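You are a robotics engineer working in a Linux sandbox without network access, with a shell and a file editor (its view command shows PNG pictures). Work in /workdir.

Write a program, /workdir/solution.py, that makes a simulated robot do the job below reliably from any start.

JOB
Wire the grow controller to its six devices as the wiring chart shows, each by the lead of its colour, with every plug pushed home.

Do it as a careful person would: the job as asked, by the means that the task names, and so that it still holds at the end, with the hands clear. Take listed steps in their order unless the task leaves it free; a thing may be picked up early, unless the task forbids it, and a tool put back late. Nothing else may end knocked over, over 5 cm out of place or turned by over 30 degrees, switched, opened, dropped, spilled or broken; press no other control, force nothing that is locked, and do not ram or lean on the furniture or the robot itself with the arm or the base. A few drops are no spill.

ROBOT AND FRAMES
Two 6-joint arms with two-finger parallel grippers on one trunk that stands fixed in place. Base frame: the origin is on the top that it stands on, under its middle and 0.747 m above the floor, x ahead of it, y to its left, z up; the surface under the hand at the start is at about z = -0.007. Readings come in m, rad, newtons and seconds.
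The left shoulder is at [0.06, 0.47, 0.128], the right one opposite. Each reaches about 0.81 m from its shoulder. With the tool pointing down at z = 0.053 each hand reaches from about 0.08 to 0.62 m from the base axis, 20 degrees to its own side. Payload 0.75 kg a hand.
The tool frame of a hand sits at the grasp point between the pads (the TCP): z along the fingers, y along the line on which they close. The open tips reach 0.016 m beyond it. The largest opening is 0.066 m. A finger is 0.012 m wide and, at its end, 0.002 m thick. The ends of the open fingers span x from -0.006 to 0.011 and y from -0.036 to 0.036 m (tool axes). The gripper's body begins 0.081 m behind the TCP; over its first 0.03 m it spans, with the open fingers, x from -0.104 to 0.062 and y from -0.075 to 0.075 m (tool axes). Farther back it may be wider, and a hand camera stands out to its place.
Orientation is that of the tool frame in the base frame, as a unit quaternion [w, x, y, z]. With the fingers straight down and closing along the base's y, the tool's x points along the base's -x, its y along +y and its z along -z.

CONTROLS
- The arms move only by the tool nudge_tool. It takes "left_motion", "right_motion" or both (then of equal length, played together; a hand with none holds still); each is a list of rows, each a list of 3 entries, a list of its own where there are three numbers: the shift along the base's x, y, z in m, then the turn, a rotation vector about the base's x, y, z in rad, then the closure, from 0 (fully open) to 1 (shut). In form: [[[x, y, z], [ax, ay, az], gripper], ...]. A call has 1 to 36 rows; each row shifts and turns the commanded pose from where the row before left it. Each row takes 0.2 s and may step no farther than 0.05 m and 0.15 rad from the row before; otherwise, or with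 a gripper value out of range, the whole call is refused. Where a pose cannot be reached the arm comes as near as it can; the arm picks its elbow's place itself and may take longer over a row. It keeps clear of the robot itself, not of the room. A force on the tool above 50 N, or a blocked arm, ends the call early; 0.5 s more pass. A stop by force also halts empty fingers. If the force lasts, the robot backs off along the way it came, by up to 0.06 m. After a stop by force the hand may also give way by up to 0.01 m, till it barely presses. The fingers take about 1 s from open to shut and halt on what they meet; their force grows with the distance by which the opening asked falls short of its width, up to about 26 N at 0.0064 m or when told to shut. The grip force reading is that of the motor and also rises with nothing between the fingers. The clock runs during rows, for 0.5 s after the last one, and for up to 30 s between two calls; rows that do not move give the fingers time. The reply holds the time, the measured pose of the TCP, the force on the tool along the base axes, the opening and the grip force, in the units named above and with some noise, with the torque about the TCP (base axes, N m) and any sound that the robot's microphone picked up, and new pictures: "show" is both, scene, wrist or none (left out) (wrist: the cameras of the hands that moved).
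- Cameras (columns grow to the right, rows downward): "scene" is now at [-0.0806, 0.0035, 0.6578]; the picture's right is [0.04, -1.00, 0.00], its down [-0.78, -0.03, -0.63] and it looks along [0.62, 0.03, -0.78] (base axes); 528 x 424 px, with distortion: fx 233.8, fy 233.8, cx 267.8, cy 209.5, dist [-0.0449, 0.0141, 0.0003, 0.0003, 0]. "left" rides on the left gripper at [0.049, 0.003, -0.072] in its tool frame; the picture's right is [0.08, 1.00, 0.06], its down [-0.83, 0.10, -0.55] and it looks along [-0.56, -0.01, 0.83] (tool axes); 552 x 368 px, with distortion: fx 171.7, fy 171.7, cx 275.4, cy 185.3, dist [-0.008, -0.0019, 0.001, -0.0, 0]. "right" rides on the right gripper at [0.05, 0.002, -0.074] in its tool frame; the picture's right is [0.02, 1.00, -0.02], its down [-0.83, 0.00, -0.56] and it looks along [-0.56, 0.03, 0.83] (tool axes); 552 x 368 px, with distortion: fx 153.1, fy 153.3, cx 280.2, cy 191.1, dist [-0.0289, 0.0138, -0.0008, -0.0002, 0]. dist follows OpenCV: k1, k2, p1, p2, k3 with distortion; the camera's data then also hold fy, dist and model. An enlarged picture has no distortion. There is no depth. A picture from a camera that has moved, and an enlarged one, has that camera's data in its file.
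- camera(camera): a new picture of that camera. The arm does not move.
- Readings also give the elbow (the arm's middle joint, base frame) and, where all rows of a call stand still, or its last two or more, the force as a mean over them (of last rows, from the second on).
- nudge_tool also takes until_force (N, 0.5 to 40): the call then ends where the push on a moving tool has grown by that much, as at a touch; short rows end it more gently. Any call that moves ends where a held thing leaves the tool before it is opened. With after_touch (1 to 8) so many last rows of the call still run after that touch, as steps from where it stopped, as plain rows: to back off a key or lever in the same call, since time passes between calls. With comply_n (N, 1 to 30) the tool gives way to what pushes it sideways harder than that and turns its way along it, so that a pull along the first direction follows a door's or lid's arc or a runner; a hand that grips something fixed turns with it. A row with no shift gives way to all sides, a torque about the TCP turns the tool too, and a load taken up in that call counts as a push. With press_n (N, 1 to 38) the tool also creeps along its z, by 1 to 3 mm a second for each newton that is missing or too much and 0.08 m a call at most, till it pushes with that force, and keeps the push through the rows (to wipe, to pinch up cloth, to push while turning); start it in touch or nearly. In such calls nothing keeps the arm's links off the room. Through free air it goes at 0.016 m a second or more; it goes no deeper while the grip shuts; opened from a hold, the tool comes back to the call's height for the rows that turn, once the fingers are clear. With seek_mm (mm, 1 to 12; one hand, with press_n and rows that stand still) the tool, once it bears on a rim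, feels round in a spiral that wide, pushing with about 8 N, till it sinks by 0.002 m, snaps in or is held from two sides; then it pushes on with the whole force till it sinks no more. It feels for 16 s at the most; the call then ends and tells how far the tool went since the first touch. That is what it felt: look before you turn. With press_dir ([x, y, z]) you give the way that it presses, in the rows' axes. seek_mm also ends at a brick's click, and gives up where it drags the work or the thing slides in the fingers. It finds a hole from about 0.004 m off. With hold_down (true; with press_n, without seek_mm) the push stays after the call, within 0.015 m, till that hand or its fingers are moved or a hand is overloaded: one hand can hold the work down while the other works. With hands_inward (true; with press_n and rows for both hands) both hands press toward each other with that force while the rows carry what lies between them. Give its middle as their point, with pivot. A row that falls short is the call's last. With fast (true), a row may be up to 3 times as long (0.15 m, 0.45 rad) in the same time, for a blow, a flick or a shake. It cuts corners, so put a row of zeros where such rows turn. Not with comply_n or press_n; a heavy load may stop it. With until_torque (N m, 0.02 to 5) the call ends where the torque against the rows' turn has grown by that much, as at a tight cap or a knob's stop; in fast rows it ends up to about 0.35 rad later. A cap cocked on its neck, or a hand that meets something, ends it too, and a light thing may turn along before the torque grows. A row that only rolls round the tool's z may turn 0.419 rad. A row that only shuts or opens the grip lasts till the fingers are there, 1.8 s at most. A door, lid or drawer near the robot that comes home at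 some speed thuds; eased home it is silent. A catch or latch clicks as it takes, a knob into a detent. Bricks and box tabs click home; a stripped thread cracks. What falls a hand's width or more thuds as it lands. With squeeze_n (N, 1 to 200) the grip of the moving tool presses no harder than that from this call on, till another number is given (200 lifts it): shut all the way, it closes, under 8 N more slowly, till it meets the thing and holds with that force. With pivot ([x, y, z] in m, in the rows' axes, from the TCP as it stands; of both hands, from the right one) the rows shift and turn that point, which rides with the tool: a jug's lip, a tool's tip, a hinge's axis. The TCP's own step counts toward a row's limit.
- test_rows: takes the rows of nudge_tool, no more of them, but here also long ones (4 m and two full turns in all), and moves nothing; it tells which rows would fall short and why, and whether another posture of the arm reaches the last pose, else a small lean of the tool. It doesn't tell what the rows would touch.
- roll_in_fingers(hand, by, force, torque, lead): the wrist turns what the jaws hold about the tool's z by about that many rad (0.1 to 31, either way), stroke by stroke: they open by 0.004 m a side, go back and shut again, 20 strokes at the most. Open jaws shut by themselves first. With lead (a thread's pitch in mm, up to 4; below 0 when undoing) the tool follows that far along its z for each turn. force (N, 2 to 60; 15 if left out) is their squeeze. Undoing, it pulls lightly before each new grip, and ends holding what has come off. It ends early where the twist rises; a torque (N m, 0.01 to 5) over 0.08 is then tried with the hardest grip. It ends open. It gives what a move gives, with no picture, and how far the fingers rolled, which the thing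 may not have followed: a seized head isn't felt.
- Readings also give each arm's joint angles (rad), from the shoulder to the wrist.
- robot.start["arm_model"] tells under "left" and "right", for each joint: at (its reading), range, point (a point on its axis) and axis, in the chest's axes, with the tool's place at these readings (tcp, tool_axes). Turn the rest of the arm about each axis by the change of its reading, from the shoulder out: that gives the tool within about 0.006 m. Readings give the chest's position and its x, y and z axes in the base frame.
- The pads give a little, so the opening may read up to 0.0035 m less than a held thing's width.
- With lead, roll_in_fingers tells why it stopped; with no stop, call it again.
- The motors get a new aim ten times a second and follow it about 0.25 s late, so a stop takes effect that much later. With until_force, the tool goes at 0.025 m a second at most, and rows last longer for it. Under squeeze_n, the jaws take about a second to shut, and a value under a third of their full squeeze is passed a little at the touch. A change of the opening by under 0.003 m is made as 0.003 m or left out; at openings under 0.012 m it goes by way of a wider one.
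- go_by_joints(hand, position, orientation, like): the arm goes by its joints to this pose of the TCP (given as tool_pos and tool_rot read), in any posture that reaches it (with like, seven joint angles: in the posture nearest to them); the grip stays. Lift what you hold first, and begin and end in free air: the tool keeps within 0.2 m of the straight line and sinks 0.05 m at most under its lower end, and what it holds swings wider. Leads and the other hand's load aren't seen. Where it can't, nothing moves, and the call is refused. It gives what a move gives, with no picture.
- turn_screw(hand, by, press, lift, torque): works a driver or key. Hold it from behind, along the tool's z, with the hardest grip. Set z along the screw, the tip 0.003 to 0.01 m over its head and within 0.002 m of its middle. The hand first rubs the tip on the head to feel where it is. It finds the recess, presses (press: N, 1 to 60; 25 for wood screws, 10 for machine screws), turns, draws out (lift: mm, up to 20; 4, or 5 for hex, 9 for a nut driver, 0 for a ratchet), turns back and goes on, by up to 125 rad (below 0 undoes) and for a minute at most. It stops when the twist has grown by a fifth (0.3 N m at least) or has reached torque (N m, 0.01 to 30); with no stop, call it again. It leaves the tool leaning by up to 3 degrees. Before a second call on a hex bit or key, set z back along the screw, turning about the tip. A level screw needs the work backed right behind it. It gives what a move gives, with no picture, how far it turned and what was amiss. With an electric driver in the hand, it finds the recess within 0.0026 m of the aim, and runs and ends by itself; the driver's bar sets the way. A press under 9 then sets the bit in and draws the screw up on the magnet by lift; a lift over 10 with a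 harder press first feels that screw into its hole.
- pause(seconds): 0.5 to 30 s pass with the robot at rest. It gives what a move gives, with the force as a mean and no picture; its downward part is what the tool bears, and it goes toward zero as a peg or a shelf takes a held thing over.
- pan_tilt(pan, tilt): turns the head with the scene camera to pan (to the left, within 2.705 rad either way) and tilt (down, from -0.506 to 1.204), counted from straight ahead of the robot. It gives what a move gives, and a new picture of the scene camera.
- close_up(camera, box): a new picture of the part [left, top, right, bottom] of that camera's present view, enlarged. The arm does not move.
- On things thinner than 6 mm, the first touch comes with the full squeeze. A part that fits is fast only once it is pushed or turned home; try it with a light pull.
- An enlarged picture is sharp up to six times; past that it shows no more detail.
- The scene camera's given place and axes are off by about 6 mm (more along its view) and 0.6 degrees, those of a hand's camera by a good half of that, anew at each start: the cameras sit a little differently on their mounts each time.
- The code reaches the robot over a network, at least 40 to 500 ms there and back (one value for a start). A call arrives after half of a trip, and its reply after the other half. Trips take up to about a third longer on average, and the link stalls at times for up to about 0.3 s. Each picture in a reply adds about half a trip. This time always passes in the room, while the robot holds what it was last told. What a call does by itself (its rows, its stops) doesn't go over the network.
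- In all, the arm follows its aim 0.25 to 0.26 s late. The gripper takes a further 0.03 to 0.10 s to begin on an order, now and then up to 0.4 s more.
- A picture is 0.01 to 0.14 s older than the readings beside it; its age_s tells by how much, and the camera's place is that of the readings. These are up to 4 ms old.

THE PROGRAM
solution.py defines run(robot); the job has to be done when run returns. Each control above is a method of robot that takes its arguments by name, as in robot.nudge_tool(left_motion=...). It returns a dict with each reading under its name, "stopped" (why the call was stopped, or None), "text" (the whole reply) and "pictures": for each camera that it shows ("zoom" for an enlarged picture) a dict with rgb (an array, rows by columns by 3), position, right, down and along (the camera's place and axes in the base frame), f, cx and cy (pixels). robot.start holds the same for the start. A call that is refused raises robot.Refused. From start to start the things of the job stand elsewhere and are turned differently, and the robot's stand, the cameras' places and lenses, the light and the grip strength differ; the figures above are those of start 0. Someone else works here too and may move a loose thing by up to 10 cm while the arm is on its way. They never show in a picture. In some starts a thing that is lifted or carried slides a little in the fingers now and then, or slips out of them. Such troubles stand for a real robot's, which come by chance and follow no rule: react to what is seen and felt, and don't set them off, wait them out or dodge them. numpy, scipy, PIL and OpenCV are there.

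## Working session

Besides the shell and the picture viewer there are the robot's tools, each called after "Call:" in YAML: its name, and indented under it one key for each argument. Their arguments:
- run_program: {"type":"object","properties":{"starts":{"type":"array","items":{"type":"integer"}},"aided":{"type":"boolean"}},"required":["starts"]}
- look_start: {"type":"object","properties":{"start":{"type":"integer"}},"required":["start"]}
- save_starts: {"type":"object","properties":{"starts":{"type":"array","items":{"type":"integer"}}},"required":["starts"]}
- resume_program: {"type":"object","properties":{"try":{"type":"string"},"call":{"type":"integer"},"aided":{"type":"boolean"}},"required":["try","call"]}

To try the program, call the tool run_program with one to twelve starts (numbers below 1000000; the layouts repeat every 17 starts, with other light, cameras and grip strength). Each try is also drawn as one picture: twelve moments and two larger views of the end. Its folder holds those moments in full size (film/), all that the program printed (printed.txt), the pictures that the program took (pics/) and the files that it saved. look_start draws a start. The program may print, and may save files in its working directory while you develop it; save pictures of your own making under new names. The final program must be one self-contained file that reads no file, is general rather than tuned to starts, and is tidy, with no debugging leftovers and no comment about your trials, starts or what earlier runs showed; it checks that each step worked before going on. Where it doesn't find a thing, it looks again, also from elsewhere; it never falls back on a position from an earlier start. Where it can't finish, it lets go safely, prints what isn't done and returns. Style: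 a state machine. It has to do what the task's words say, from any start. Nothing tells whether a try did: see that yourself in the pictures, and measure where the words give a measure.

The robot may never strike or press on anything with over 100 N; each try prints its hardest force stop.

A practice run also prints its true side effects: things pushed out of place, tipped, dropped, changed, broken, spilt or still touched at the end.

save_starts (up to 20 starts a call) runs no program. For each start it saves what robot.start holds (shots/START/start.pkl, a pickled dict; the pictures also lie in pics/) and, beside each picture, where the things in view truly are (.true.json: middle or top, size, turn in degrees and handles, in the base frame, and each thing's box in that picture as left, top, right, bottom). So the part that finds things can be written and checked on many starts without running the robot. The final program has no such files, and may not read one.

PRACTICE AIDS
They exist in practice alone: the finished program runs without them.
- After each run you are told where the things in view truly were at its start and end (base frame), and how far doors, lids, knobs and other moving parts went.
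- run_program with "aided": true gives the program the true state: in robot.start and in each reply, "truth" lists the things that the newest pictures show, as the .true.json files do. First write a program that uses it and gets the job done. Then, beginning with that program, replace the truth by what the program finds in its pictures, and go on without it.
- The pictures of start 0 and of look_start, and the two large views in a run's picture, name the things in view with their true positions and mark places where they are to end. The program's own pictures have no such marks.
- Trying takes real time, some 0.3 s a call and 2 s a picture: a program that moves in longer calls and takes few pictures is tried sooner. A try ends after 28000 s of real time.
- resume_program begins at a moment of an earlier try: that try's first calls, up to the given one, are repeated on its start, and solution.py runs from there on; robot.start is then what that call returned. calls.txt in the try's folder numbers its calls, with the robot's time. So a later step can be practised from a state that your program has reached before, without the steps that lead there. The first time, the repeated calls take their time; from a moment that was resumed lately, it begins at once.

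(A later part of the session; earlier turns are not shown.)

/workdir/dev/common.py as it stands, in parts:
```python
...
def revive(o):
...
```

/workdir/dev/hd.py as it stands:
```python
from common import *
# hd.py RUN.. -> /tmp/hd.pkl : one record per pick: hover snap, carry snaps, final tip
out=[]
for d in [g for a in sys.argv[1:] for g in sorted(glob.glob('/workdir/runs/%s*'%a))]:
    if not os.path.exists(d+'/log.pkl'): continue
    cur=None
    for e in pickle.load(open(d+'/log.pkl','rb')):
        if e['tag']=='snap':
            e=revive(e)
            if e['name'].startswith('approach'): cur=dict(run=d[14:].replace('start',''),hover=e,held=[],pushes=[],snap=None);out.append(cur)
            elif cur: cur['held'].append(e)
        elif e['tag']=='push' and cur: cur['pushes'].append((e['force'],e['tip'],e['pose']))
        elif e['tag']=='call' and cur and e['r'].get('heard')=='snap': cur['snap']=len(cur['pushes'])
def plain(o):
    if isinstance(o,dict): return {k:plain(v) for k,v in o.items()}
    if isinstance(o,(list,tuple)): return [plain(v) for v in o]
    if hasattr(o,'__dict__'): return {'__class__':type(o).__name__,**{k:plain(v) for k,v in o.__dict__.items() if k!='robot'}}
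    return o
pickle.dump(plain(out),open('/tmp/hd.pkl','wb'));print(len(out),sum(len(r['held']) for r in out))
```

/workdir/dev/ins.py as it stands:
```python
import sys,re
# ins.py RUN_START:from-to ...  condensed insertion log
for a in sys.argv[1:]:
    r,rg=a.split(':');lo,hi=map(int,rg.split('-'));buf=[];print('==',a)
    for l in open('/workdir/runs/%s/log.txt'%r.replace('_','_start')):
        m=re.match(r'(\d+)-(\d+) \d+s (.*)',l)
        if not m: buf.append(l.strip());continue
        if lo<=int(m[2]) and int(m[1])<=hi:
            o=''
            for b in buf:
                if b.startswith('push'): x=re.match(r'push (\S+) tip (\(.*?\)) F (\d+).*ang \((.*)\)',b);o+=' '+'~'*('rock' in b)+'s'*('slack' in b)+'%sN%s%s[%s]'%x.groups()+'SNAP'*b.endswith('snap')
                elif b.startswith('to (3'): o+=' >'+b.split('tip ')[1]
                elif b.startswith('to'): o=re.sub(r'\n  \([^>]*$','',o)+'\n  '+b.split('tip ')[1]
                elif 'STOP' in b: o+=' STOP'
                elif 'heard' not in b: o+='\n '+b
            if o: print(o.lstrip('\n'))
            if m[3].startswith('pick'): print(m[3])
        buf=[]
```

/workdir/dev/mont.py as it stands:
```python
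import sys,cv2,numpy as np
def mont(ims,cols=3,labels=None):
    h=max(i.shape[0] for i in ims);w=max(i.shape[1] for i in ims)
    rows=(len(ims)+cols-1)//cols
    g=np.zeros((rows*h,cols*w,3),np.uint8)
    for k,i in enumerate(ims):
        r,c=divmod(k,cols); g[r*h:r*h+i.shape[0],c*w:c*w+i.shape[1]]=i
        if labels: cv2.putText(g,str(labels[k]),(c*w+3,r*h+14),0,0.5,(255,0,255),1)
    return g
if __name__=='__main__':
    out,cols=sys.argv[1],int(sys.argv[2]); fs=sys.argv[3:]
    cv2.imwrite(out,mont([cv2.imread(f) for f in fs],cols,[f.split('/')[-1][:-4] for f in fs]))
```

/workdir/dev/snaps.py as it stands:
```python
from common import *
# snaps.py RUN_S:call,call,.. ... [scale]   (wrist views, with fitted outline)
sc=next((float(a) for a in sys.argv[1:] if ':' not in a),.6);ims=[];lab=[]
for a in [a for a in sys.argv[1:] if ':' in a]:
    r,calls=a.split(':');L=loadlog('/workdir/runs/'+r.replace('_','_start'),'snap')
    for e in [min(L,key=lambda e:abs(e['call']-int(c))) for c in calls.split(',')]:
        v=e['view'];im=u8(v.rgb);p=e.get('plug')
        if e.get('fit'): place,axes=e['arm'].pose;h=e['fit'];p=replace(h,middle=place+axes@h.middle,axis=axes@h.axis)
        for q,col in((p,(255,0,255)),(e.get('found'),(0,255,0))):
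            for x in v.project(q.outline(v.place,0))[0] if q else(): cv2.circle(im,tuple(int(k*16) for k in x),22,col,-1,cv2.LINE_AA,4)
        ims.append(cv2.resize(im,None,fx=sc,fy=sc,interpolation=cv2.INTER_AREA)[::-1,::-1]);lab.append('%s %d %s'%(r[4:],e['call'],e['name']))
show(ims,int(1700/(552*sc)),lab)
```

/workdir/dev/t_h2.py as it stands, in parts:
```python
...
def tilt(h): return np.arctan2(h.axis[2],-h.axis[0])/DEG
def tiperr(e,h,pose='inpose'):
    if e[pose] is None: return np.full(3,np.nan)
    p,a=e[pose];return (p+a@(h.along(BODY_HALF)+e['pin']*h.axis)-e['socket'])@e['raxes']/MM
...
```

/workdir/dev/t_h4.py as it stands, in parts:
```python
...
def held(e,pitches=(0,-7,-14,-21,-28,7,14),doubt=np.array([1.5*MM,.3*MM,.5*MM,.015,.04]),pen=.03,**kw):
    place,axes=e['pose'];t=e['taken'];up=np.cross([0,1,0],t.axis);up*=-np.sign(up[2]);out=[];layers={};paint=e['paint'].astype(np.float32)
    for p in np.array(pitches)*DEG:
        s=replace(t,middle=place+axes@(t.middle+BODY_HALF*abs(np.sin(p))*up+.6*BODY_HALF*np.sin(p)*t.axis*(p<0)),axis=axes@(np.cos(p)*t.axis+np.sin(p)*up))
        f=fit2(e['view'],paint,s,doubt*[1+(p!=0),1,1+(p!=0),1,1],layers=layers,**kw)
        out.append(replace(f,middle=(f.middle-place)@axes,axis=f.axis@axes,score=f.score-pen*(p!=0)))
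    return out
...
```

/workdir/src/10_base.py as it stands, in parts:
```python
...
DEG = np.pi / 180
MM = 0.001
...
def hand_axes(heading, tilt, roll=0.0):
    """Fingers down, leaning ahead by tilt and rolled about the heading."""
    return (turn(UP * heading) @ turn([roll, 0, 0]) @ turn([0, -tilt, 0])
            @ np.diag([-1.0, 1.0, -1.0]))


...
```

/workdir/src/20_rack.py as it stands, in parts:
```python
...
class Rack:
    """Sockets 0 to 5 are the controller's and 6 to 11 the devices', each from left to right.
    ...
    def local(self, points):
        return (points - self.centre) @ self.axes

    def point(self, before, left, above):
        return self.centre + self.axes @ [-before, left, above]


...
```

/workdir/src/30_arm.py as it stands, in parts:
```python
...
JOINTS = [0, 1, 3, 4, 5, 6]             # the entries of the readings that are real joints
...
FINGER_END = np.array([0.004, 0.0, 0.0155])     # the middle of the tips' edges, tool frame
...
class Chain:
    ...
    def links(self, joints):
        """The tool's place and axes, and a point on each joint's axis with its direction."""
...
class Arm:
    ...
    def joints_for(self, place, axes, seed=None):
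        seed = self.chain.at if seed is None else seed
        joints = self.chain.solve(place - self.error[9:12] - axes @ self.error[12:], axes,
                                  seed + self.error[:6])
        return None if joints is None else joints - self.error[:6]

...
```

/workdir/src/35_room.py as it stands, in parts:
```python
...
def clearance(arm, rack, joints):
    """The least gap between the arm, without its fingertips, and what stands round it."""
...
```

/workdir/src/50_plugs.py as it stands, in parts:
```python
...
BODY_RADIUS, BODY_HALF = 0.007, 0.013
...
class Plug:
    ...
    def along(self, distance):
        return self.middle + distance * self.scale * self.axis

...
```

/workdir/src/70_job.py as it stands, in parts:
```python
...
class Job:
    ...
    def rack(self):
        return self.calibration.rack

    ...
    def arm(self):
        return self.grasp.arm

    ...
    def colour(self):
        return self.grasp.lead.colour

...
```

View /workdir/dev/m.png

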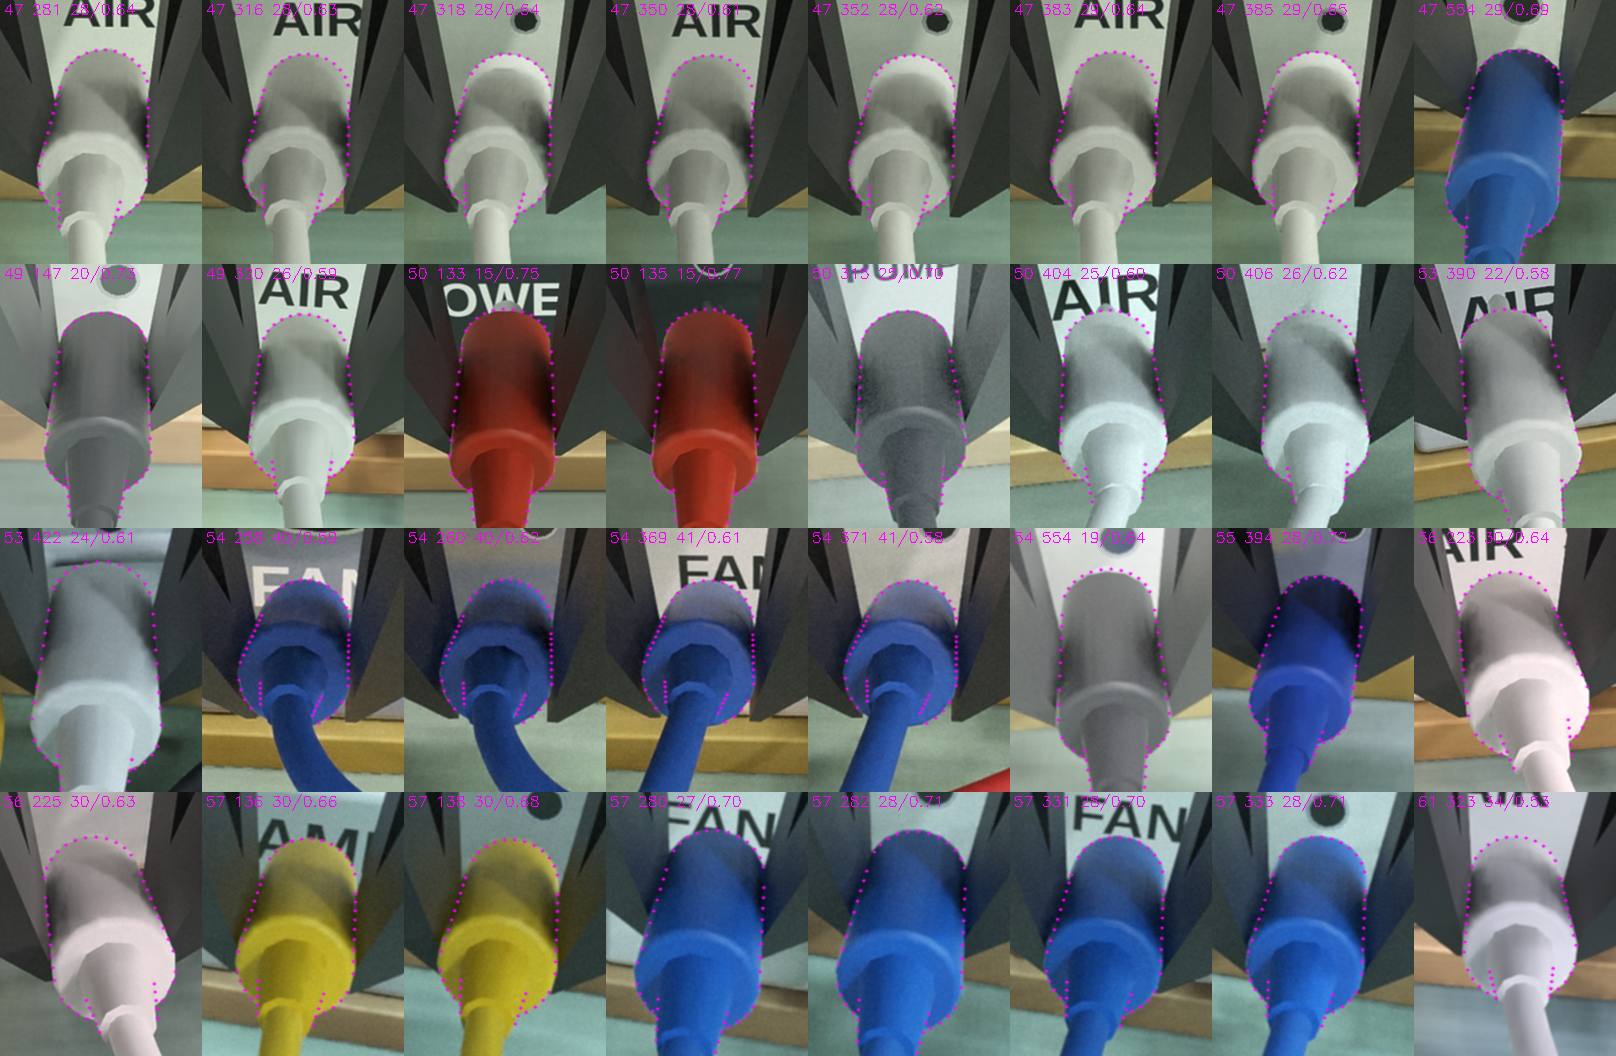

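```bash
cd /workdir && cat > dev/t_h5.py <<'EOF'
from t_h4 import *
for e in H:
    if e['i']==1 and not e['clean']:
        f=max(held(e,(0,-7,-14,-21,7)),key=lambda f:f.score);a=e['pose'][1];o=e['fit']
        d=a@((f.along(BODY_HALF)+e['pin']*f.axis)-(o.along(BODY_HALF)+e['pin']*o.axis))@e['raxes']/MM
        print(e['run'],e['call'],f.colour[:3],'tilt %.1f>%.1f yaw %.1f>%.1f'%(tilt(o),tilt(f),o.axis[1]/DEG,f.axis[1]/DEG),'tip shift',d,'err old',tiperr(e,o)[1:],'new',tiperr(e,f)[1:])
EOF
python dev/t_h5.py; python dev/sum.py 024_start47 -a | cut -c1-220; python dev/ins.py 024_47:305-345 | cut -c1-250
```

```text
024_47 247 whi tilt 21.9>24.5 yaw -0.4>-0.1 tip shift [-0.78  0.15 -0.6 ] err old [nan nan] new [nan nan]
024_47 283 whi tilt 24.2>27.0 yaw -1.1>-0.6 tip shift [-0.77  0.27 -0.88] err old [nan nan] new [nan nan]
024_47 318 whi tilt 25.4>28.5 yaw -0.9>-0.4 tip shift [-1.72  0.13 -0.32] err old [nan nan] new [nan nan]
024_47 352 whi tilt 24.9>27.7 yaw -0.9>-0.6 tip shift [-1.78  0.04 -0.16] err old [nan nan] new [nan nan]
024_47 385 whi tilt 25.3>28.6 yaw -0.7>-0.2 tip shift [-1.69  0.19 -0.47] err old [nan nan] new [nan nan]
024_47 554 blu tilt 27.6>28.9 yaw -1.7>-1.2 tip shift [-0.19  0.21 -0.41] err old [nan nan] new [nan nan]
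024_48 250 bla tilt 16.7>19.5 yaw -0.7>-0.2 tip shift [-1.49  0.46  0.38] err old [nan nan] new [nan nan]
024_48 286 bla tilt 17.2>20.2 yaw -0.7>-0.4 tip shift [-1.95  0.3   0.54] err old [nan nan] new [nan nan]
024_48 355 whi tilt 19.7>20.3 yaw -0.3>-0.5 tip shift [ 0.01 -0.1  -0.12] err old [0.03 1.96] new [-0.07  1.84]
024_48 444 yel tilt 19.7>20.3 yaw -0.4>-0.4 tip shift [-0.13  0.03 -0.05] err old [0.55 0.06] new [0.58 0.01]
024_48 484 yel tilt 20.3>21.0 yaw 0.0>-0.0 tip shift [-0.2  -0.   -0.07] err old [ 0.33 -0.21] new [ 0.33 -0.29]
024_48 526 red tilt 19.7>20.3 yaw -0.6>-0.5 tip shift [ 0.02  0.01 -0.14] err old [nan nan] new [nan nan]
024_48 565 red tilt 19.9>20.6 yaw -0.7>-0.8 tip shift [-0.28 -0.05 -0.01] err old [0.04 0.41] new [-0.01  0.4 ]
024_49 84 bla tilt 18.3>19.3 yaw 0.4>0.2 tip shift [ 0.31 -0.16 -0.03] err old [nan nan] new [nan nan]
024_49 126 bla tilt 15.8>19.5 yaw -0.3>-0.2 tip shift [-1.85  0.04  0.59] err old [nan nan] new [nan nan]
024_49 147 bla tilt 20.5>20.3 yaw -0.4>-0.5 tip shift [ 0.7  -0.06 -0.33] err old [ 0.38 -0.34] new [ 0.35 -0.66]
024_49 220 gre tilt 19.2>20.2 yaw 0.1>0.0 tip shift [-0.32 -0.06 -0.1 ] err old [0.38 0.45] new [0.31 0.35]
024_49 350 yel tilt 21.1>21.5 yaw -0.3>-0.4 tip shift [-0.11 -0.03  0.01] err old [-0.36 -0.06] new [-0.39 -0.06]
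024_50 99 red tilt 20.5>21.0 yaw -0.2>-0.3 tip shift [-0.05 -0.04 -0.04] err old [-0.21 -0.16] new [-0.24 -0.2 ]
024_50 215 blu tilt 20.5>20.5 yaw 0.4>0.3 tip shift [0.1  0.   0.02] err old [ 0.05 -0.2 ] new [ 0.05 -0.19]
024_50 347 bla tilt 20.4>19.8 yaw -1.0>-1.2 tip shift [ 0.05 -0.16  0.19] err old [0.2 0.8] new [0.04 0.99]
024_53 67 yel tilt 22.1>21.5 yaw -0.5>-0.4 tip shift [-0.01  0.03  0.19] err old [-0.54 -0.52] new [-0.52 -0.33]
024_53 103 yel tilt 21.0>20.5 yaw 0.1>0.1 tip shift [ 0.03 -0.02  0.36] err old [ 0.03 -0.55] new [ 0.   -0.19]
024_53 422 whi tilt 21.5>24.4 yaw -0.5>-1.0 tip shift [-1.14 -0.42 -0.26] err old [-0.24  0.85] new [-0.64  0.6 ]
024_53 510 red tilt 20.8>21.0 yaw 0.2>0.0 tip shift [ 0.21 -0.11 -0.11] err old [ 0.1  -0.15] new [-0.01 -0.25]
024_54 143 whi tilt 18.3>20.7 yaw -0.5>-0.7 tip shift [-0.42 -0.11 -0.62] err old [-0.13  0.39] new [-0.24 -0.23]
024_54 260 blu tilt 25.2>40.2 yaw -1.0>0.8 tip shift [-5.18  0.43 -4.17] err old [nan nan] new [nan nan]
024_54 296 blu tilt 20.9>20.6 yaw -0.1>-0.1 tip shift [ 0.11 -0.06  0.14] err old [-1.63 -0.4 ] new [-1.69 -0.26]
024_54 371 blu tilt 25.2>41.2 yaw -1.3>0.5 tip shift [-5.87  0.33 -4.08] err old [nan nan] new [nan nan]
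024_54 514 gre tilt 21.7>21.5 yaw 0.1>-0.2 tip shift [ 0.31 -0.17 -0.14] err old [ 0.22 -0.54] new [ 0.05 -0.68]
024_54 554 bla tilt 21.4>19.4 yaw -0.5>-0.0 tip shift [ 0.98  0.26 -0.01] err old [-0.02 -0.24] new [ 0.28 -0.24]
024_54 594 bla tilt 21.4>19.8 yaw -0.3>-0.2 tip shift [ 0.25 -0.01  0.61] err old [ 0.02 -0.54] new [0.02 0.07]
024_54 653 yel tilt 21.0>21.7 yaw -0.3>-0.3 tip shift [-0.13  0.02  0.  ] err old [ 0.2  -0.93] new [ 0.22 -0.94]
024_54 701 yel tilt 23.4>24.4 yaw -0.5>-0.4 tip shift [-0.21  0.01 -0.18] err old [-1.19 -0.17] new [-1.17 -0.35]
024_55 196 bla tilt 20.3>20.2 yaw -0.1>-0.1 tip shift [-0.1   0.01  0.1 ] err old [0.34 0.62] new [0.35 0.72]
024_55 394 blu tilt 23.6>28.0 yaw -1.2>-0.1 tip shift [-1.71  0.22 -0.16] err old [nan nan] new [nan nan]
024_55 495 blu tilt 20.4>20.5 yaw 0.2>0.2 tip shift [-0.13 -0.03  0.04] err old [-0.16 -0.29] new [-0.2  -0.25]
024_56 191 whi tilt 19.8>20.6 yaw -0.4>-0.4 tip shift [-0.13  0.06 -0.22] err old [1.22 0.44] new [1.28 0.22]
024_57 101 yel tilt 21.4>21.0 yaw 0.4>0.2 tip shift [ 0.07 -0.09  0.1 ] err old [ 0.22 -0.31] new [ 0.13 -0.21]
024_57 171 red tilt 18.8>19.5 yaw 0.3>0.3 tip shift [-0.18  0.01 -0.05] err old [0.41 0.48] new [0.42 0.43]
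024_57 216 red tilt 20.9>21.5 yaw 0.0>0.1 tip shift [ 0.07  0.   -0.16] err old [0.29 0.33] new [0.29 0.17]
024_57 282 blu tilt 24.0>28.0 yaw -0.1>0.0 tip shift [-1.79  0.08  0.03] err old [nan nan] new [nan nan]
024_61 217 gre tilt 29.5>29.8 yaw -0.4>-0.5 tip shift [ 0.08 -0.06 -0.09] err old [nan nan] new [nan nan]
024_61 325 whi tilt 43.3>36.8 yaw -2.9>0.3 tip shift [1.94 1.93 3.09] err old [nan nan] new [nan nan]
024_62 275 blu tilt 19.3>20.5 yaw 0.3>0.5 tip shift [-0.13  0.04 -0.18] err old [-0.72  0.46] new [-0.68  0.28]
024_68 236 bla tilt 21.4>20.0 yaw 0.3>0.1 tip shift [ 0.94 -0.16 -0.05] err old [-0.19 -0.5 ] new [-0.35 -0.57]
024_68 299 bla tilt 20.3>21.1 yaw -0.2>-0.0 tip shift [-0.01  0.15 -0.09] err old [-0.44 -1.09] new [-0.28 -1.18]
024_68 398 yel tilt 21.6>21.4 yaw -0.0>-0.1 tip shift [-0.3  -0.05  0.27] err old [-0.18 -0.51] new [-0.24 -0.24]
024_68 438 yel tilt 25.6>27.6 yaw -0.8>-0.7 tip shift [-0.46  0.08 -0.28] err old [-0.06 -0.14] new [ 0.02 -0.41]
024_68 522 red tilt 20.1>20.1 yaw 0.0>-0.0 tip shift [ 0.03 -0.05  0.05] err old [ 0.79 -0.02] new [0.74 0.03]
== 024_start47 L13 HOME 5 calls 590 real 1887 sim 1074.4 picks 21 clear 0 snaps 5
56 L whi1>10 (58 30) h32 c3.1 DRAW: w5.3
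71 L red0>6 (42 163) h-10 c0.1: w-1.2 !STOP !carry@79 left arm was stopped: stop lay(60 178)
89 L red1>1 (62 128) h-11 c0.1: w-1.2.> 8N/8.5
116 L red0>6 (55 176) h32 c0.5: w-1.2 !STOP !carry@124 left arm was stopped: stop lay(60 179)
134 L red0>6 (58 179) h7 c1.6: w-1.2 !STOP !carry@142 left arm was stopped: stop lay(65 184)
152 L red0>6 (59 184) h4 c2.3: w-1.2 !STOP !carry@160 left arm was stopped: stop lay(55 184)
170 L red0>6 (59 185) h-0 c3.3: w-1.2 !STOP !carry@178 left arm was stopped: stop lay(65 189)
188 L red0>6 (58 190) h1 c3.6: w-1.2 !STOP !carry@196 left arm was stopped: stop lay(55 190)
206 R whi1>10 (81 18) h37 c1.8: w-1.2..> 12N/12.5
236 L whi0>3 (98 -26) h66 c0.1: w-1.2...> !press_home@258 white plug does not go hom back_off lay(79 -37)
272 L whi0>3 (87 -43) h42 c0.5: w-1.2...> !press_home@293 white plug does not go hom back_off lay(84 -43)
307 L whi0>3 (92 -48) h43 c1.4: w-1.2.> !press_home@326 white plug does not go hom~ back_off lay(95 -43)
341 L whi0>3 (102 -49) h45 c1.9: w-1.2..> !press_home@360 white plug does not go hom back_off lay(107 -49)
374 L whi0>3 (110 -51) h46 c2.1: w-1.2.> !press_home@394 white plug does not go hom back_off lay(113 -49)
408 L yel1>2 (130 219) h20 c0.1: w-1.2.>~ 12N/12.9
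438 L yel0>8 (168 221) h85 c2.8 VIA: w-1.4 lay(76 152)
455 L yel0>8 (79 156) h11 c0.8: w-1.2..> 10N/8.4
484 L blu0>7 (78 -138) h-31 c0.1: w-1.2..> 10N/8.9
513 L blu1>0 (38 -2) h-48 c4.2: !pick@520 did not get blue plug alon w-8.2
528 L blu1>0 (38 -3) h-47 c5.2: !pick@535 did not get blue plug alon w-7.6
543 L blu1>0 (37 -5) h-46 c5.2: w-1.2..>~~~~~~~~ !press_home@576 blue plug does not go home back_off lay(55 97)
590 L blu1>0 (59 101) h-19 c0.1:
== 024_47:305-345
pick>carry  w-1.2 touch -4.5 table -3.9 held mid (-1.9 0.0 11.4) tilt 19.5 yaw -0.0 sc 0.90
 held mid (-2.7 0.1 11.9) tilt 25.1 yaw -1.1 sc 0.42 near 0.42 far 0.43 d2.0 w 12.7 tip (-33.0 -0.7 29.1)
 held mid (-2.5 0.2 11.8) tilt 25.4 yaw -0.9 sc 0.44 near 0.44 far 0.46 d0.9 w 12.7 tip (-14.9 1.3 -0.2)
  (-4.1 -0.2 0.6) >(2.9 -0.1 -0.3) s3N(4.9 -0.2 1.0)8[-1.0 -0.5]
 s8N(8.5 -0.8 2.7)22[-1.9 -0.9] s10N(10.1 -0.7 3.4)19[-2.4 -1.1] s12N(16.8 -0.1 5.6)15[-3.9 -1.2] s14N(23.0 -0.6 7.7)27[-5.6 -2.0] 0N(23.0 -1.2 7.8)3[-5.7 -2.0]
 -4N(23.3 -0.2 4.0)15[-0.0 -0.1] -8N(1.4 -2.4 0.1)9[2.3 -0.5] ~-8N(-20.5 -2.7 -2.3)5[2.2 1.6] 0N(-20.5 -2.2 -2.3)6[2.2 1.8]
pick>carry  w-1.2 touch -4.5 table -3.9 held mid (-2.7 -0.0 11.8) tilt 19.8 yaw 0.0 sc 0.90
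```

```bash
cd /workdir && cat > dev/t_h6.py <<'EOF'
from t_h4 import *
R=[]
for e in H:
    if e['i']==1:
        f=max(held(e,(0,-8,-17)),key=lambda f:f.score);t=e['taken'];off=((FINGER_END-[0,0,.006]-t.middle)@t.axis)/MM
        R.append((off,tilt(f)-tilt(t),tilt(t),e['clean'],e['run'],e['call'],f.colour))
for lo,hi in((-20,-3.5),(-3.5,1.5),(1.5,9)):
    S=[r for r in R if lo<=r[0]<hi];print(lo,hi,len(S),'clean %.2f'%np.mean([r[3] for r in S]),np.round(sorted(r[1] for r in S)))
for r in sorted(R):
    if r[1]>4 or r[0]<-3.5: print('%.1f %.1f %.0f'%r[:3],*r[3:])
EOF
python dev/t_h6.py; python dev/snaps.py 024_47:238,274,309,343 024_54:251,362 024_61:316 024_55:385 024_57:273,129 024_56:216 024_68:121 0.75
```

```text
-20 -3.5 11 clean 0.55 [-0. -0. -0. -0.  0.  0.  1.  1.  8.  8.  9.]
-3.5 1.5 126 clean 0.71 [-5. -4. -3. -1. -1. -1. -1. -1. -1. -1. -1. -1. -1. -1. -0. -0. -0. -0. -0. -0. -0. -0. -0. -0. -0. -0. -0. -0. -0. -0.  0.  0.  0.  0.  0.  0.  0.  0.  0.  0.  0.  0.  0.  0.  0.  0.  0.  0.  0.
  0.  0.  0.  0.  0.  0.  0.  0.  0.  0.  0.  0.  1.  1.  1.  1.  1.  1.  1.  1.  1.  1.  1.  1.  1.  1.  1.  1.  1.  1.  1.  1.  1.  1.  1.  1.  1.  1.  1.  1.  1.  1.  1.  1.  1.  1.  1.  1.  1.
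  1.  1.  1.  1.  2.  3.  3.  3.  3.  4.  4.  5.  5.  5.  5.  5.  5.  6.  7.  7.  7.  8. 10. 10. 11. 13. 20. 21.]
1.5 9 14 clean 0.43 [-0.  0.  1.  1.  1.  1.  1.  2.  2.  4.  7.  8.  8.  8.]
-7.1 7.9 20 False 024_47 352 white
-6.7 0.6 20 False 024_55 495 blue
-6.7 -0.0 20 True 024_61 526 blue
-6.4 1.3 20 True 024_54 198 white
-6.3 -0.1 20 False 024_48 286 black
-6.2 9.0 20 False 024_47 318 white
-6.0 0.4 20 True 024_62 533 green
-5.3 -0.2 20 True 024_47 217 white
-5.3 -0.4 20 True 024_62 490 black
-5.2 0.2 21 True 024_56 475 blue
-4.8 8.5 20 False 024_47 385 white
-2.4 4.2 20 False 024_54 701 yellow
-2.3 9.6 20 True 024_57 138 yellow
-1.8 6.9 20 False 024_47 283 white
-1.7 13.5 20 False 024_61 325 white
-1.6 5.4 20 True 024_54 405 blue
-1.4 19.8 20 False 024_54 260 blue
-1.4 8.4 20 True 024_57 333 blue
-1.2 7.2 20 False 024_68 438 yellow
-1.2 20.6 20 False 024_54 371 blue
-0.9 4.5 20 False 024_47 247 white
-0.9 4.5 20 True 024_49 188 black
-0.8 4.1 21 True 024_50 406 white
-0.4 5.3 20 True 024_62 562 green
-0.3 11.5 20 True 024_68 130 blue
-0.1 5.7 21 True 024_49 322 white
0.1 5.3 20 True 024_49 388 yellow
0.8 7.4 20 True 024_61 346 white
0.9 10.0 20 True 024_56 225 white
1.1 4.9 20 True 024_61 556 blue
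4.0 8.1 21 True 024_62 132 white
5.2 7.7 20 False 024_57 282 blue
5.5 7.6 21 False 024_55 394 blue
6.4 7.3 21 False 024_47 554 blue
```

View /workdir/dev/m.png

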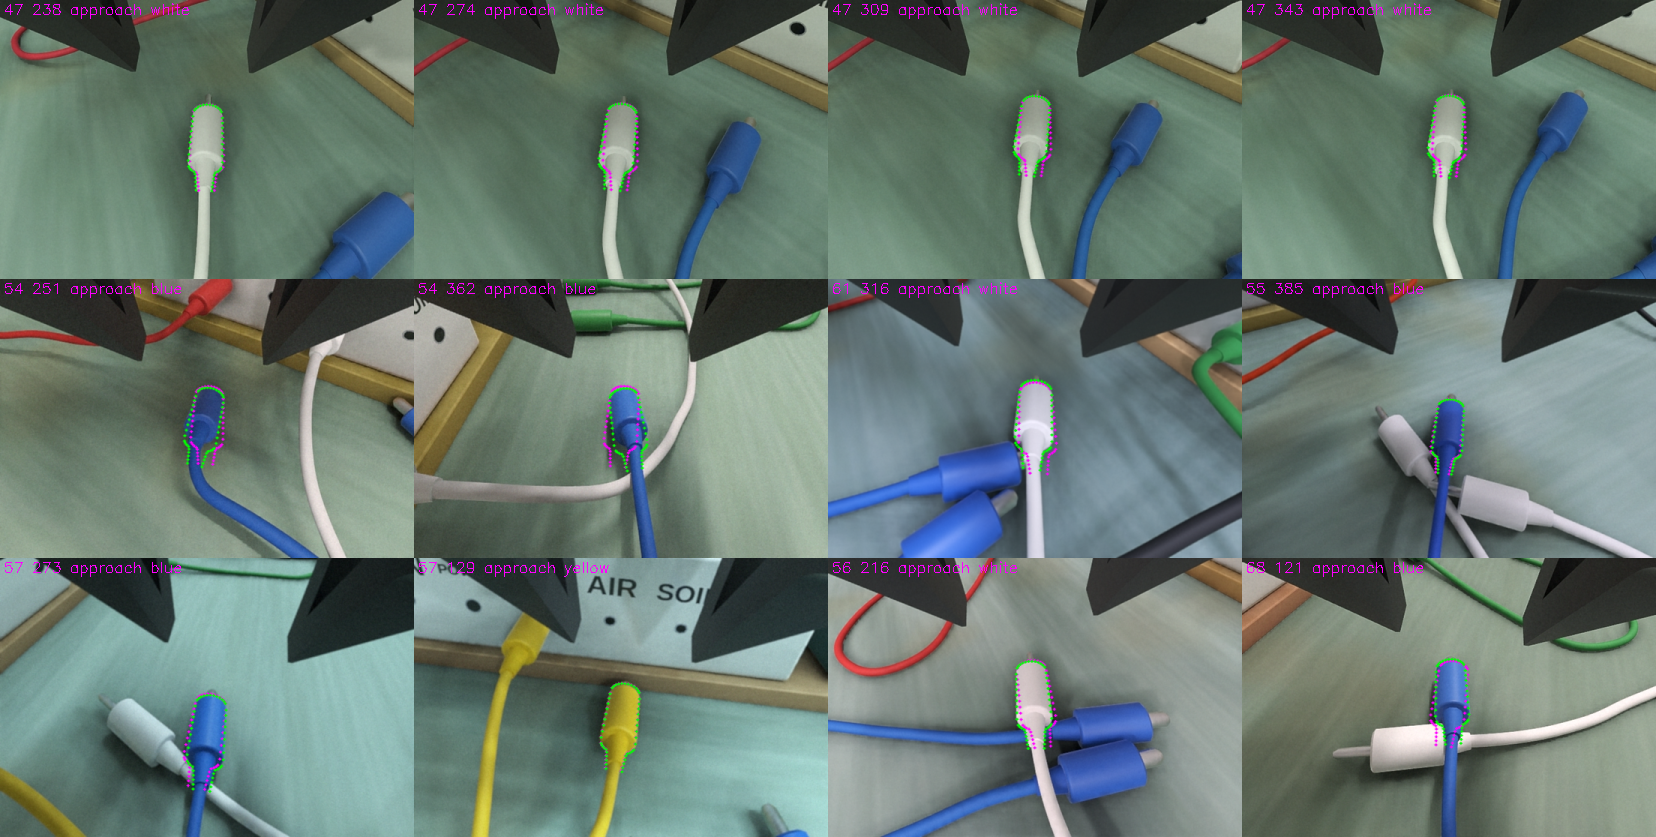

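```bash
cd /workdir && python dev/ins.py 024_47:206-300 | cut -c1-260; python dev/ins.py 024_47:345-400 | cut -c1-260; ls runs/024_start47/film; grep -n "nudge" runs/024_start47/calls.txt | sed -n 150,152p | cut -c1-200
```

```text
== 024_47:206-300
pick>carry  w-1.2 touch -3.9 table -3.9 held mid (-0.8 0.0 11.8) tilt 20.3 yaw 0.0 sc 0.78
 held mid (-0.7 -0.1 11.9) tilt 19.5 yaw -0.0 sc 0.50 near 0.50 far 0.47 d0.6 w 12.7 tip (-31.8 1.4 39.0)
 held mid (-0.5 -0.2 11.6) tilt 19.0 yaw -0.2 sc 0.46 near 0.46 far 0.43 d0.4 w 12.7 tip (-16.8 -1.5 -1.5)
  (-3.9 -0.0 0.6) >(0.1 0.1 -0.4) 3N(0.8 0.3 -0.1)11[0.1 0.2] 6N(3.4 -0.6 0.7)13[-0.3 0.6] 8N(6.7 -0.3 1.7)18[-0.6 1.0]
 8N(9.0 -0.5 1.3)24[-0.3 0.7] 10N(10.4 -0.4 1.4)22[-0.5 0.7] 12N(12.5 -0.5 1.5)26[-0.5 0.8]SNAP 13N(14.8 -0.1 1.8)29[-1.1 1.7] 0N(14.8 0.2 1.8)6[-1.0 1.8]
pick>carry  w-1.2 touch -4.3 table -3.9 held mid (3.1 -0.0 9.8) tilt 19.9 yaw 0.0 sc 0.95
 held mid (3.6 0.1 9.8) tilt 22.7 yaw -0.2 sc 0.45 near 0.45 far 0.46 d0.8 w 12.7 tip (-35.6 -0.6 28.3)
 held mid (3.5 0.1 10.0) tilt 21.9 yaw -0.4 sc 0.43 near 0.43 far 0.45 d0.6 w 12.7 tip (-14.2 0.4 1.2)
  (-4.6 0.4 -0.1) >(1.5 0.3 0.1) s3N(3.3 0.0 0.6)4[-0.4 -0.6] s6N(6.4 -0.3 1.8)9[-1.0 -1.1]
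 s8N(7.9 -0.4 2.4)13[-1.5 -1.4] s10N(10.2 -0.6 2.9)15[-2.2 -1.5] s12N(13.8 -0.5 4.6)17[-3.3 -2.1] s14N(19.2 -0.3 6.3)20[-4.8 -2.4] 0N(19.1 -1.1 6.1)12[-4.8 -2.5]
 -4N(19.3 -0.0 3.8)19[0.3 -0.1] -8N(-2.4 -1.6 -0.4)14[2.7 -0.2] 0N(-2.6 -0.4 -0.9)5[2.7 -0.2]
pick>carry  w-1.2 touch -4.3 table -3.9 held mid (2.3 -0.0 10.2) tilt 20.1 yaw 0.0 sc 0.91
 held mid (2.0 0.1 10.3) tilt 25.3 yaw -1.0 sc 0.43 near 0.43 far 0.35 d5.7 w 12.7 tip (-34.5 -2.3 29.6)
 held mid (1.9 0.1 10.2) tilt 24.2 yaw -1.1 sc 0.39 near 0.39 far 0.35 d1.8 w 12.7 tip (-14.1 0.5 0.9)
  (-4.2 0.7 0.2) >(2.6 0.3 0.4) s3N(5.1 -0.3 1.5)7[-0.8 -0.5]
 s8N(8.0 -0.8 2.7)13[-1.7 -0.8] s10N(10.6 -1.1 2.9)19[-2.5 -1.3] s12N(14.9 -0.9 3.3)21[-3.7 -1.8] s14N(21.0 -0.3 5.4)22[-5.3 -1.8] 0N(20.8 -0.7 5.5)6[-5.3 -1.7]
 -4N(20.9 -0.3 2.5)19[0.2 -0.1] -8N(-1.3 -1.5 -2.9)12[2.3 -0.4] 0N(-0.9 -1.3 -2.7)9[2.2 -0.1]
== 024_47:345-400
pick>carry  w-1.2 touch -4.5 table -3.9 held mid (-2.7 -0.0 11.8) tilt 19.8 yaw 0.0 sc 0.90
 held mid (-3.1 0.1 11.9) tilt 25.4 yaw -1.1 sc 0.43 near 0.43 far 0.43 d2.8 w 12.7 tip (-34.6 -2.1 29.6)
 held mid (-3.2 0.1 12.2) tilt 24.9 yaw -0.9 sc 0.44 near 0.44 far 0.45 d0.9 w 12.7 tip (-14.2 2.8 -0.7)
  (-4.0 0.2 0.1) >(2.9 -1.0 -0.3) s3N(4.8 -0.9 0.2)11[-0.2 0.1]
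 s8N(8.8 -1.2 1.9)13[-1.2 -0.1] s10N(13.9 -0.5 3.0)20[-2.1 -0.4] s12N(19.0 -0.4 4.5)18[-3.5 -0.7] 0N(19.0 -0.8 4.5)3[-3.5 -0.7]
 -4N(18.9 -0.4 2.1)19[0.1 -0.3] -8N(-3.3 -3.1 -2.4)12[2.3 -0.6] 0N(-3.4 -2.9 -2.5)7[2.3 -0.6]
pick>carry  w-1.2 touch -4.3 table -3.9 held mid (-0.5 0.0 11.1) tilt 20.2 yaw -0.0 sc 0.90
 held mid (-1.4 0.2 11.6) tilt 25.8 yaw -0.6 sc 0.45 near 0.45 far 0.38 d6.5 w 12.7 tip (-34.3 -1.7 28.4)
 held mid (-1.3 0.1 11.4) tilt 25.3 yaw -0.7 sc 0.44 near 0.44 far 0.49 d0.6 w 12.7 tip (-14.2 1.3 0.4)
  (-2.8 0.7 0.0) >(2.1 -0.3 0.7) s3N(2.8 -0.6 1.6)12[0.0 -0.2] s6N(6.6 -0.7 2.9)18[-0.7 -0.4]
 s8N(6.9 -0.8 3.5)14[-0.9 -0.5] s10N(7.9 -0.6 4.1)23[-1.5 -0.7] s12N(15.1 -0.2 6.5)21[-3.0 -1.1] s14N(24.0 -0.1 9.8)18[-4.9 -1.5] 0N(24.0 -0.5 9.8)6[-4.9 -1.3]
 -4N(12.7 -2.5 6.8)15[1.4 -0.2] -8N(-10.0 -5.2 3.6)11[2.6 -0.4] 0N(-10.0 -5.0 3.6)7[2.6 -0.3]
00_0s.png
01_38s.png
02_77s.png
03_120s.png
04_174s.png
05_243s.png
06_387s.png
07_539s.png
08_706s.png
09_826s.png
10_965s.png
11_1076s.png
239:239 438.9 s nudge_tool
240:240 440.8 s nudge_tool
241:241 442.9 s nudge_tool
```

```bash
cd /workdir && cat > dev/t_slip.py <<'EOF'
from common import *
import re
for d in [g for a in sys.argv[1:] for g in sorted(glob.glob('/workdir/runs/%s*'%a))]:
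    out=[];P=[]
    for l in open(d+'/log.txt'):
        m=re.search(r'choose>\w+ (\w) \w+>(\d+)',l)
        if m: sock=int(m[2]);side=m[1];P=[]
        m=re.match(r'\s+push (\S+) tip \((\S+) (\S+) (\S+)\)',l)
        if m: P.append((float(m[1]),float(m[2])))
        if re.search(r'press_home>',l): out.append('%s%d:%.0fN%+.1f%s'%(side,sock,max(p[0] for p in P[:-2] or P),P[-1][1]-(14 if sock in(3,4,10,11) else 9),'X'*('TROUBLE' in l)))
    L=[e for e in pickle.load(open(d+'/log.pkl','rb')) if e['tag']=='call' and 'left_finger_force' in e['r']]
    print(d[-2:],[max(e['r'][s+'_finger_force'] for e in L) for s in('left','right')],' '.join(out))
EOF
python dev/t_slip.py 024
```

```text
47 [23.2, 22.2] L1:8N+4.8 R10:12N+0.8 L3:12N+5.1X L3:12N+6.8X L3:12N+9.0X L3:10N+5.0X L3:12N+10.0X L2:12N+6.2 L8:10N+3.0 L7:10N+3.3 L0:23N-1.0X
48 [24.7, 25.0] L7:10N-0.7 L0:12N+0.1 L4:12N-1.5 R11:12N-0.8 R5:14N+0.4 R9:14N+0.7 R10:14N-1.6 R3:12N-1.0 L2:12N-0.6 L8:12N+0.0 L6:8N-1.4 L1:10N-0.7
49 [33.3, 33.5] R5:14N+4.7X R5:12N-0.4 R9:12N+2.8 R4:14N+0.4 R11:14N+0.0 R10:14N+2.9 R3:12N-0.1 L2:14N+4.4 L8:14N+0.8 L6:14N+4.9 L1:12N+1.6 L7:14N+0.5 L0:14N+2.2
50 [30.7, 21.2] L1:8N-0.7 L6:12N-1.6 L7:12N-1.1 L0:12N-1.4 R4:12N-1.3 R11:14N-1.4 R5:14N+2.3 R9:8N-0.8 R10:14N+0.0 L2:10N-2.2 L8:8N-1.9
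53 [20.1, 18.1] L2:10N+0.0 L8:12N+0.0 R4:14N+0.4 R11:12N+0.5 R5:14N+6.0 R10:12N+0.8 L3:14N-1.3 L1:8N+0.6 L6:10N+0.0 L7:10N+0.5 L0:8N-0.4 R9:14N+3.9
54 [33.8, 33.5] L6:8N-1.0 L1:12N-0.7 R10:14N-1.5 R3:12N-0.6 L7:14N+5.0X L7:12N-2.3 L0:14N+8.5X L0:12N-0.3 R11:14N+0.0 R4:14N-1.0 R5:14N-0.5 R9:8N-0.8 R2:14N-0.5 L8:12N-0.6
55 [33.7, 33.7] L1:12N+0.7 L6:12N+0.1 R5:12N-0.7 R9:14N-0.6 L4:12N-0.6 R11:14N-0.9 L7:23N-0.4X L0:8N-1.5 L7:14N-0.8 L2:8N-1.6 L8:12N+0.0
56 [33.7, 33.6] R4:10N-0.6 R11:10N-1.0 R5:8N+0.6 R9:8N+0.7 R10:10N-1.3 R3:14N-0.1 L8:10N-0.7 R2:8N-0.1 L6:10N+0.6 L7:10N-0.5 L0:8N-0.9 L6:8N+0.0
57 [27.1, 26.6] L2:12N-0.6 L8:14N+6.5 L6:12N+1.5 L1:10N-0.1 L7:10N+0.1 L0:23N-0.2X L0:12N+2.4 R11:14N-1.4 R4:12N-0.3 R5:12N+1.3 R9:8N-0.9 R10:14N-1.0 L3:12N-0.2
61 [33.4, 25.1] R5:8N+2.8 R9:8N+2.3 R4:8N+1.5 R11:17N+2.8X R11:12N+2.4 R10:12N+0.6 R3:12N+3.7 L1:8N+4.7 L6:10N+3.9 L2:8N+3.2 L8:10N+1.8 L7:12N+9.0 L0:12N+2.8
62 [23.0, 23.4] R10:14N-2.6 R3:12N-0.5 L6:10N-0.3 L1:8N-0.5 L2:8N-1.0 L8:12N-0.2 L7:12N-0.5 L0:10N+0.2 R4:10N-1.0 R9:8N-0.7 L5:10N+0.2 R11:12N-1.2 R4:12N-0.5
68 [33.6, 32.7] L7:12N-0.5 L0:14N+2.7 R4:14N-0.3 R11:14N-1.1 R5:10N-0.5 R9:14N+0.3 R10:14N-1.5 R3:12N-1.4 L2:14N-0.8 L8:14N+0.8 L1:14N-0.5 L6:12N-1.5
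```

```bash
cd /workdir
grep -n "STOP" runs/024_start47/log.txt | head -4 | cut -c1-250; cat > dev/t_wall.py <<'EOF'
from common import *
d='/workdir/runs/024_start47';L=pickle.load(open(d+'/log.pkl','rb'));e=revive([x for x in L if x['tag']=='overview'][1]);rack=Rack(e['rack'].shape);arm=e['arms'][0]
print(rack.centre,rack.heading/DEG)
for x in L:
    if x['tag']=='call' and 'left_elbow' in x['r']:
        q=np.array(x['r']['left_joint angles'])[JOINTS];el=arm.chain.links(q+arm.error[:6])[2][2]
        if rack.local(el)[1]>.535 or x['r']['stopped']: print(x['call'],q,'elbow',rack.local(el)/MM,'clr %.0f'%(clearance(arm,rack,q)/MM),str(x['r']['stopped'])[:40])
print('shoulder',rack.local(arm.chain.point[1])/MM)
for tilt in(30,20,15,10,0):
    o=[]
    for back in(0,.012,.025,.037,.044):
        axes=hand_axes(rack.heading,tilt*DEG);q=arm.joints_for(rack.sockets[6]-(.013+back)*rack.inward-axes@[.004,0,.0095],axes)
        o.append('%.0f/%.0f'%(rack.local(arm.chain.links(q+arm.error[:6])[2][2])[1]/MM,clearance(arm,rack,q)/MM) if q is not None else None)
    print(tilt,o,q)
EOF
python dev/t_wall.py; grep -h "STOP" runs/0[12]*/log.txt | sed 's/.*STOP//' | sed 's/[0-9.]\+/N/g' | sort | uniq -c | sort -rn | cut -c1-200 | head
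```

```text
12:  [79] STOP stopped in row 9 (left hand): the arm was blocked (upper arm on something outside); the commanded pose is now the measured one
37:  [124] STOP stopped in row 8 (left hand): the arm was blocked (upper arm on something outside); the commanded pose is now the measured one
44:  [142] STOP stopped in row 8 (left hand): the arm was blocked (upper arm on something outside); the commanded pose is now the measured one
51:  [160] STOP stopped in row 8 (left hand): the arm was blocked (upper arm on something outside); the commanded pose is now the measured one
[0.31 0.05 0.03] 12.447591792459226
79 [ 1.19 -0.55  2.65 -0.41  0.99  1.61] elbow [-169.25  564.84  381.52] clr -5 stopped in row 9 (left hand): the arm wa
124 [ 1.18 -0.55  2.65 -0.4   1.01  1.63] elbow [-170.92  564.55  381.52] clr -5 stopped in row 8 (left hand): the arm wa
142 [ 1.23 -0.55  2.65 -0.41  1.01  1.66] elbow [-165.27  565.41  381.52] clr -5 stopped in row 8 (left hand): the arm wa
160 [ 1.17 -0.55  2.67 -0.41  0.99  1.58] elbow [-171.86  564.38  381.52] clr -4 stopped in row 8 (left hand): the arm wa
178 [ 1.23 -0.55  2.65 -0.41  1.    1.65] elbow [-165.59  565.37  381.52] clr -5 stopped in row 8 (left hand): the arm wa
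196 [ 1.16 -0.55  2.65 -0.41  0.98  1.59] elbow [-173.01  564.74  381.3 ] clr -5 stopped in row 8 (left hand): the arm wa
shoulder [-152.09  460.39   94.55]
30 ['536/14', '541/19', '544/16', '545/15', '545/15'] [ 1.4  -0.48  2.8  -0.66  0.92  2.04]
20 ['530/8', '539/20', '547/13', '554/6', '557/3'] [ 1.16 -0.52  2.76 -0.45  0.84  1.66]
15 ['521/6', '531/18', '541/19', '549/11', '553/7'] [ 1.04 -0.52  2.74 -0.33  0.83  1.46]
10 ['510/3', '520/14', '530/24', '539/21', '545/15'] [ 0.92 -0.5   2.71 -0.21  0.83  1.27]
0 ['486/-7', '494/1', '504/14', '513/22', '518/22'] [ 0.72 -0.43  2.65 -0.    0.88  0.94]
    185  stopped in row N (right hand): the force on the tool passed its limit at N N (the readings are from after the stop); the commanded pose is now the measured one
     32  stopped in row N (left hand): the force on the tool passed its limit at N N (the readings are from after the stop); the commanded pose is now the measured one
      7  stopped in row N (left hand): the arm was blocked (upper arm on something outside); the commanded pose is now the measured one
      3  stopped in row N (right hand): the held thing left the tool; the commanded pose is now the measured one
      3  stopped in row N (left hand): the held thing left the tool; the commanded pose is now the measured one
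      2  stopped in row N (left hand): it sank and bears again, or is held from two sides; the commanded pose is now the measured one
```

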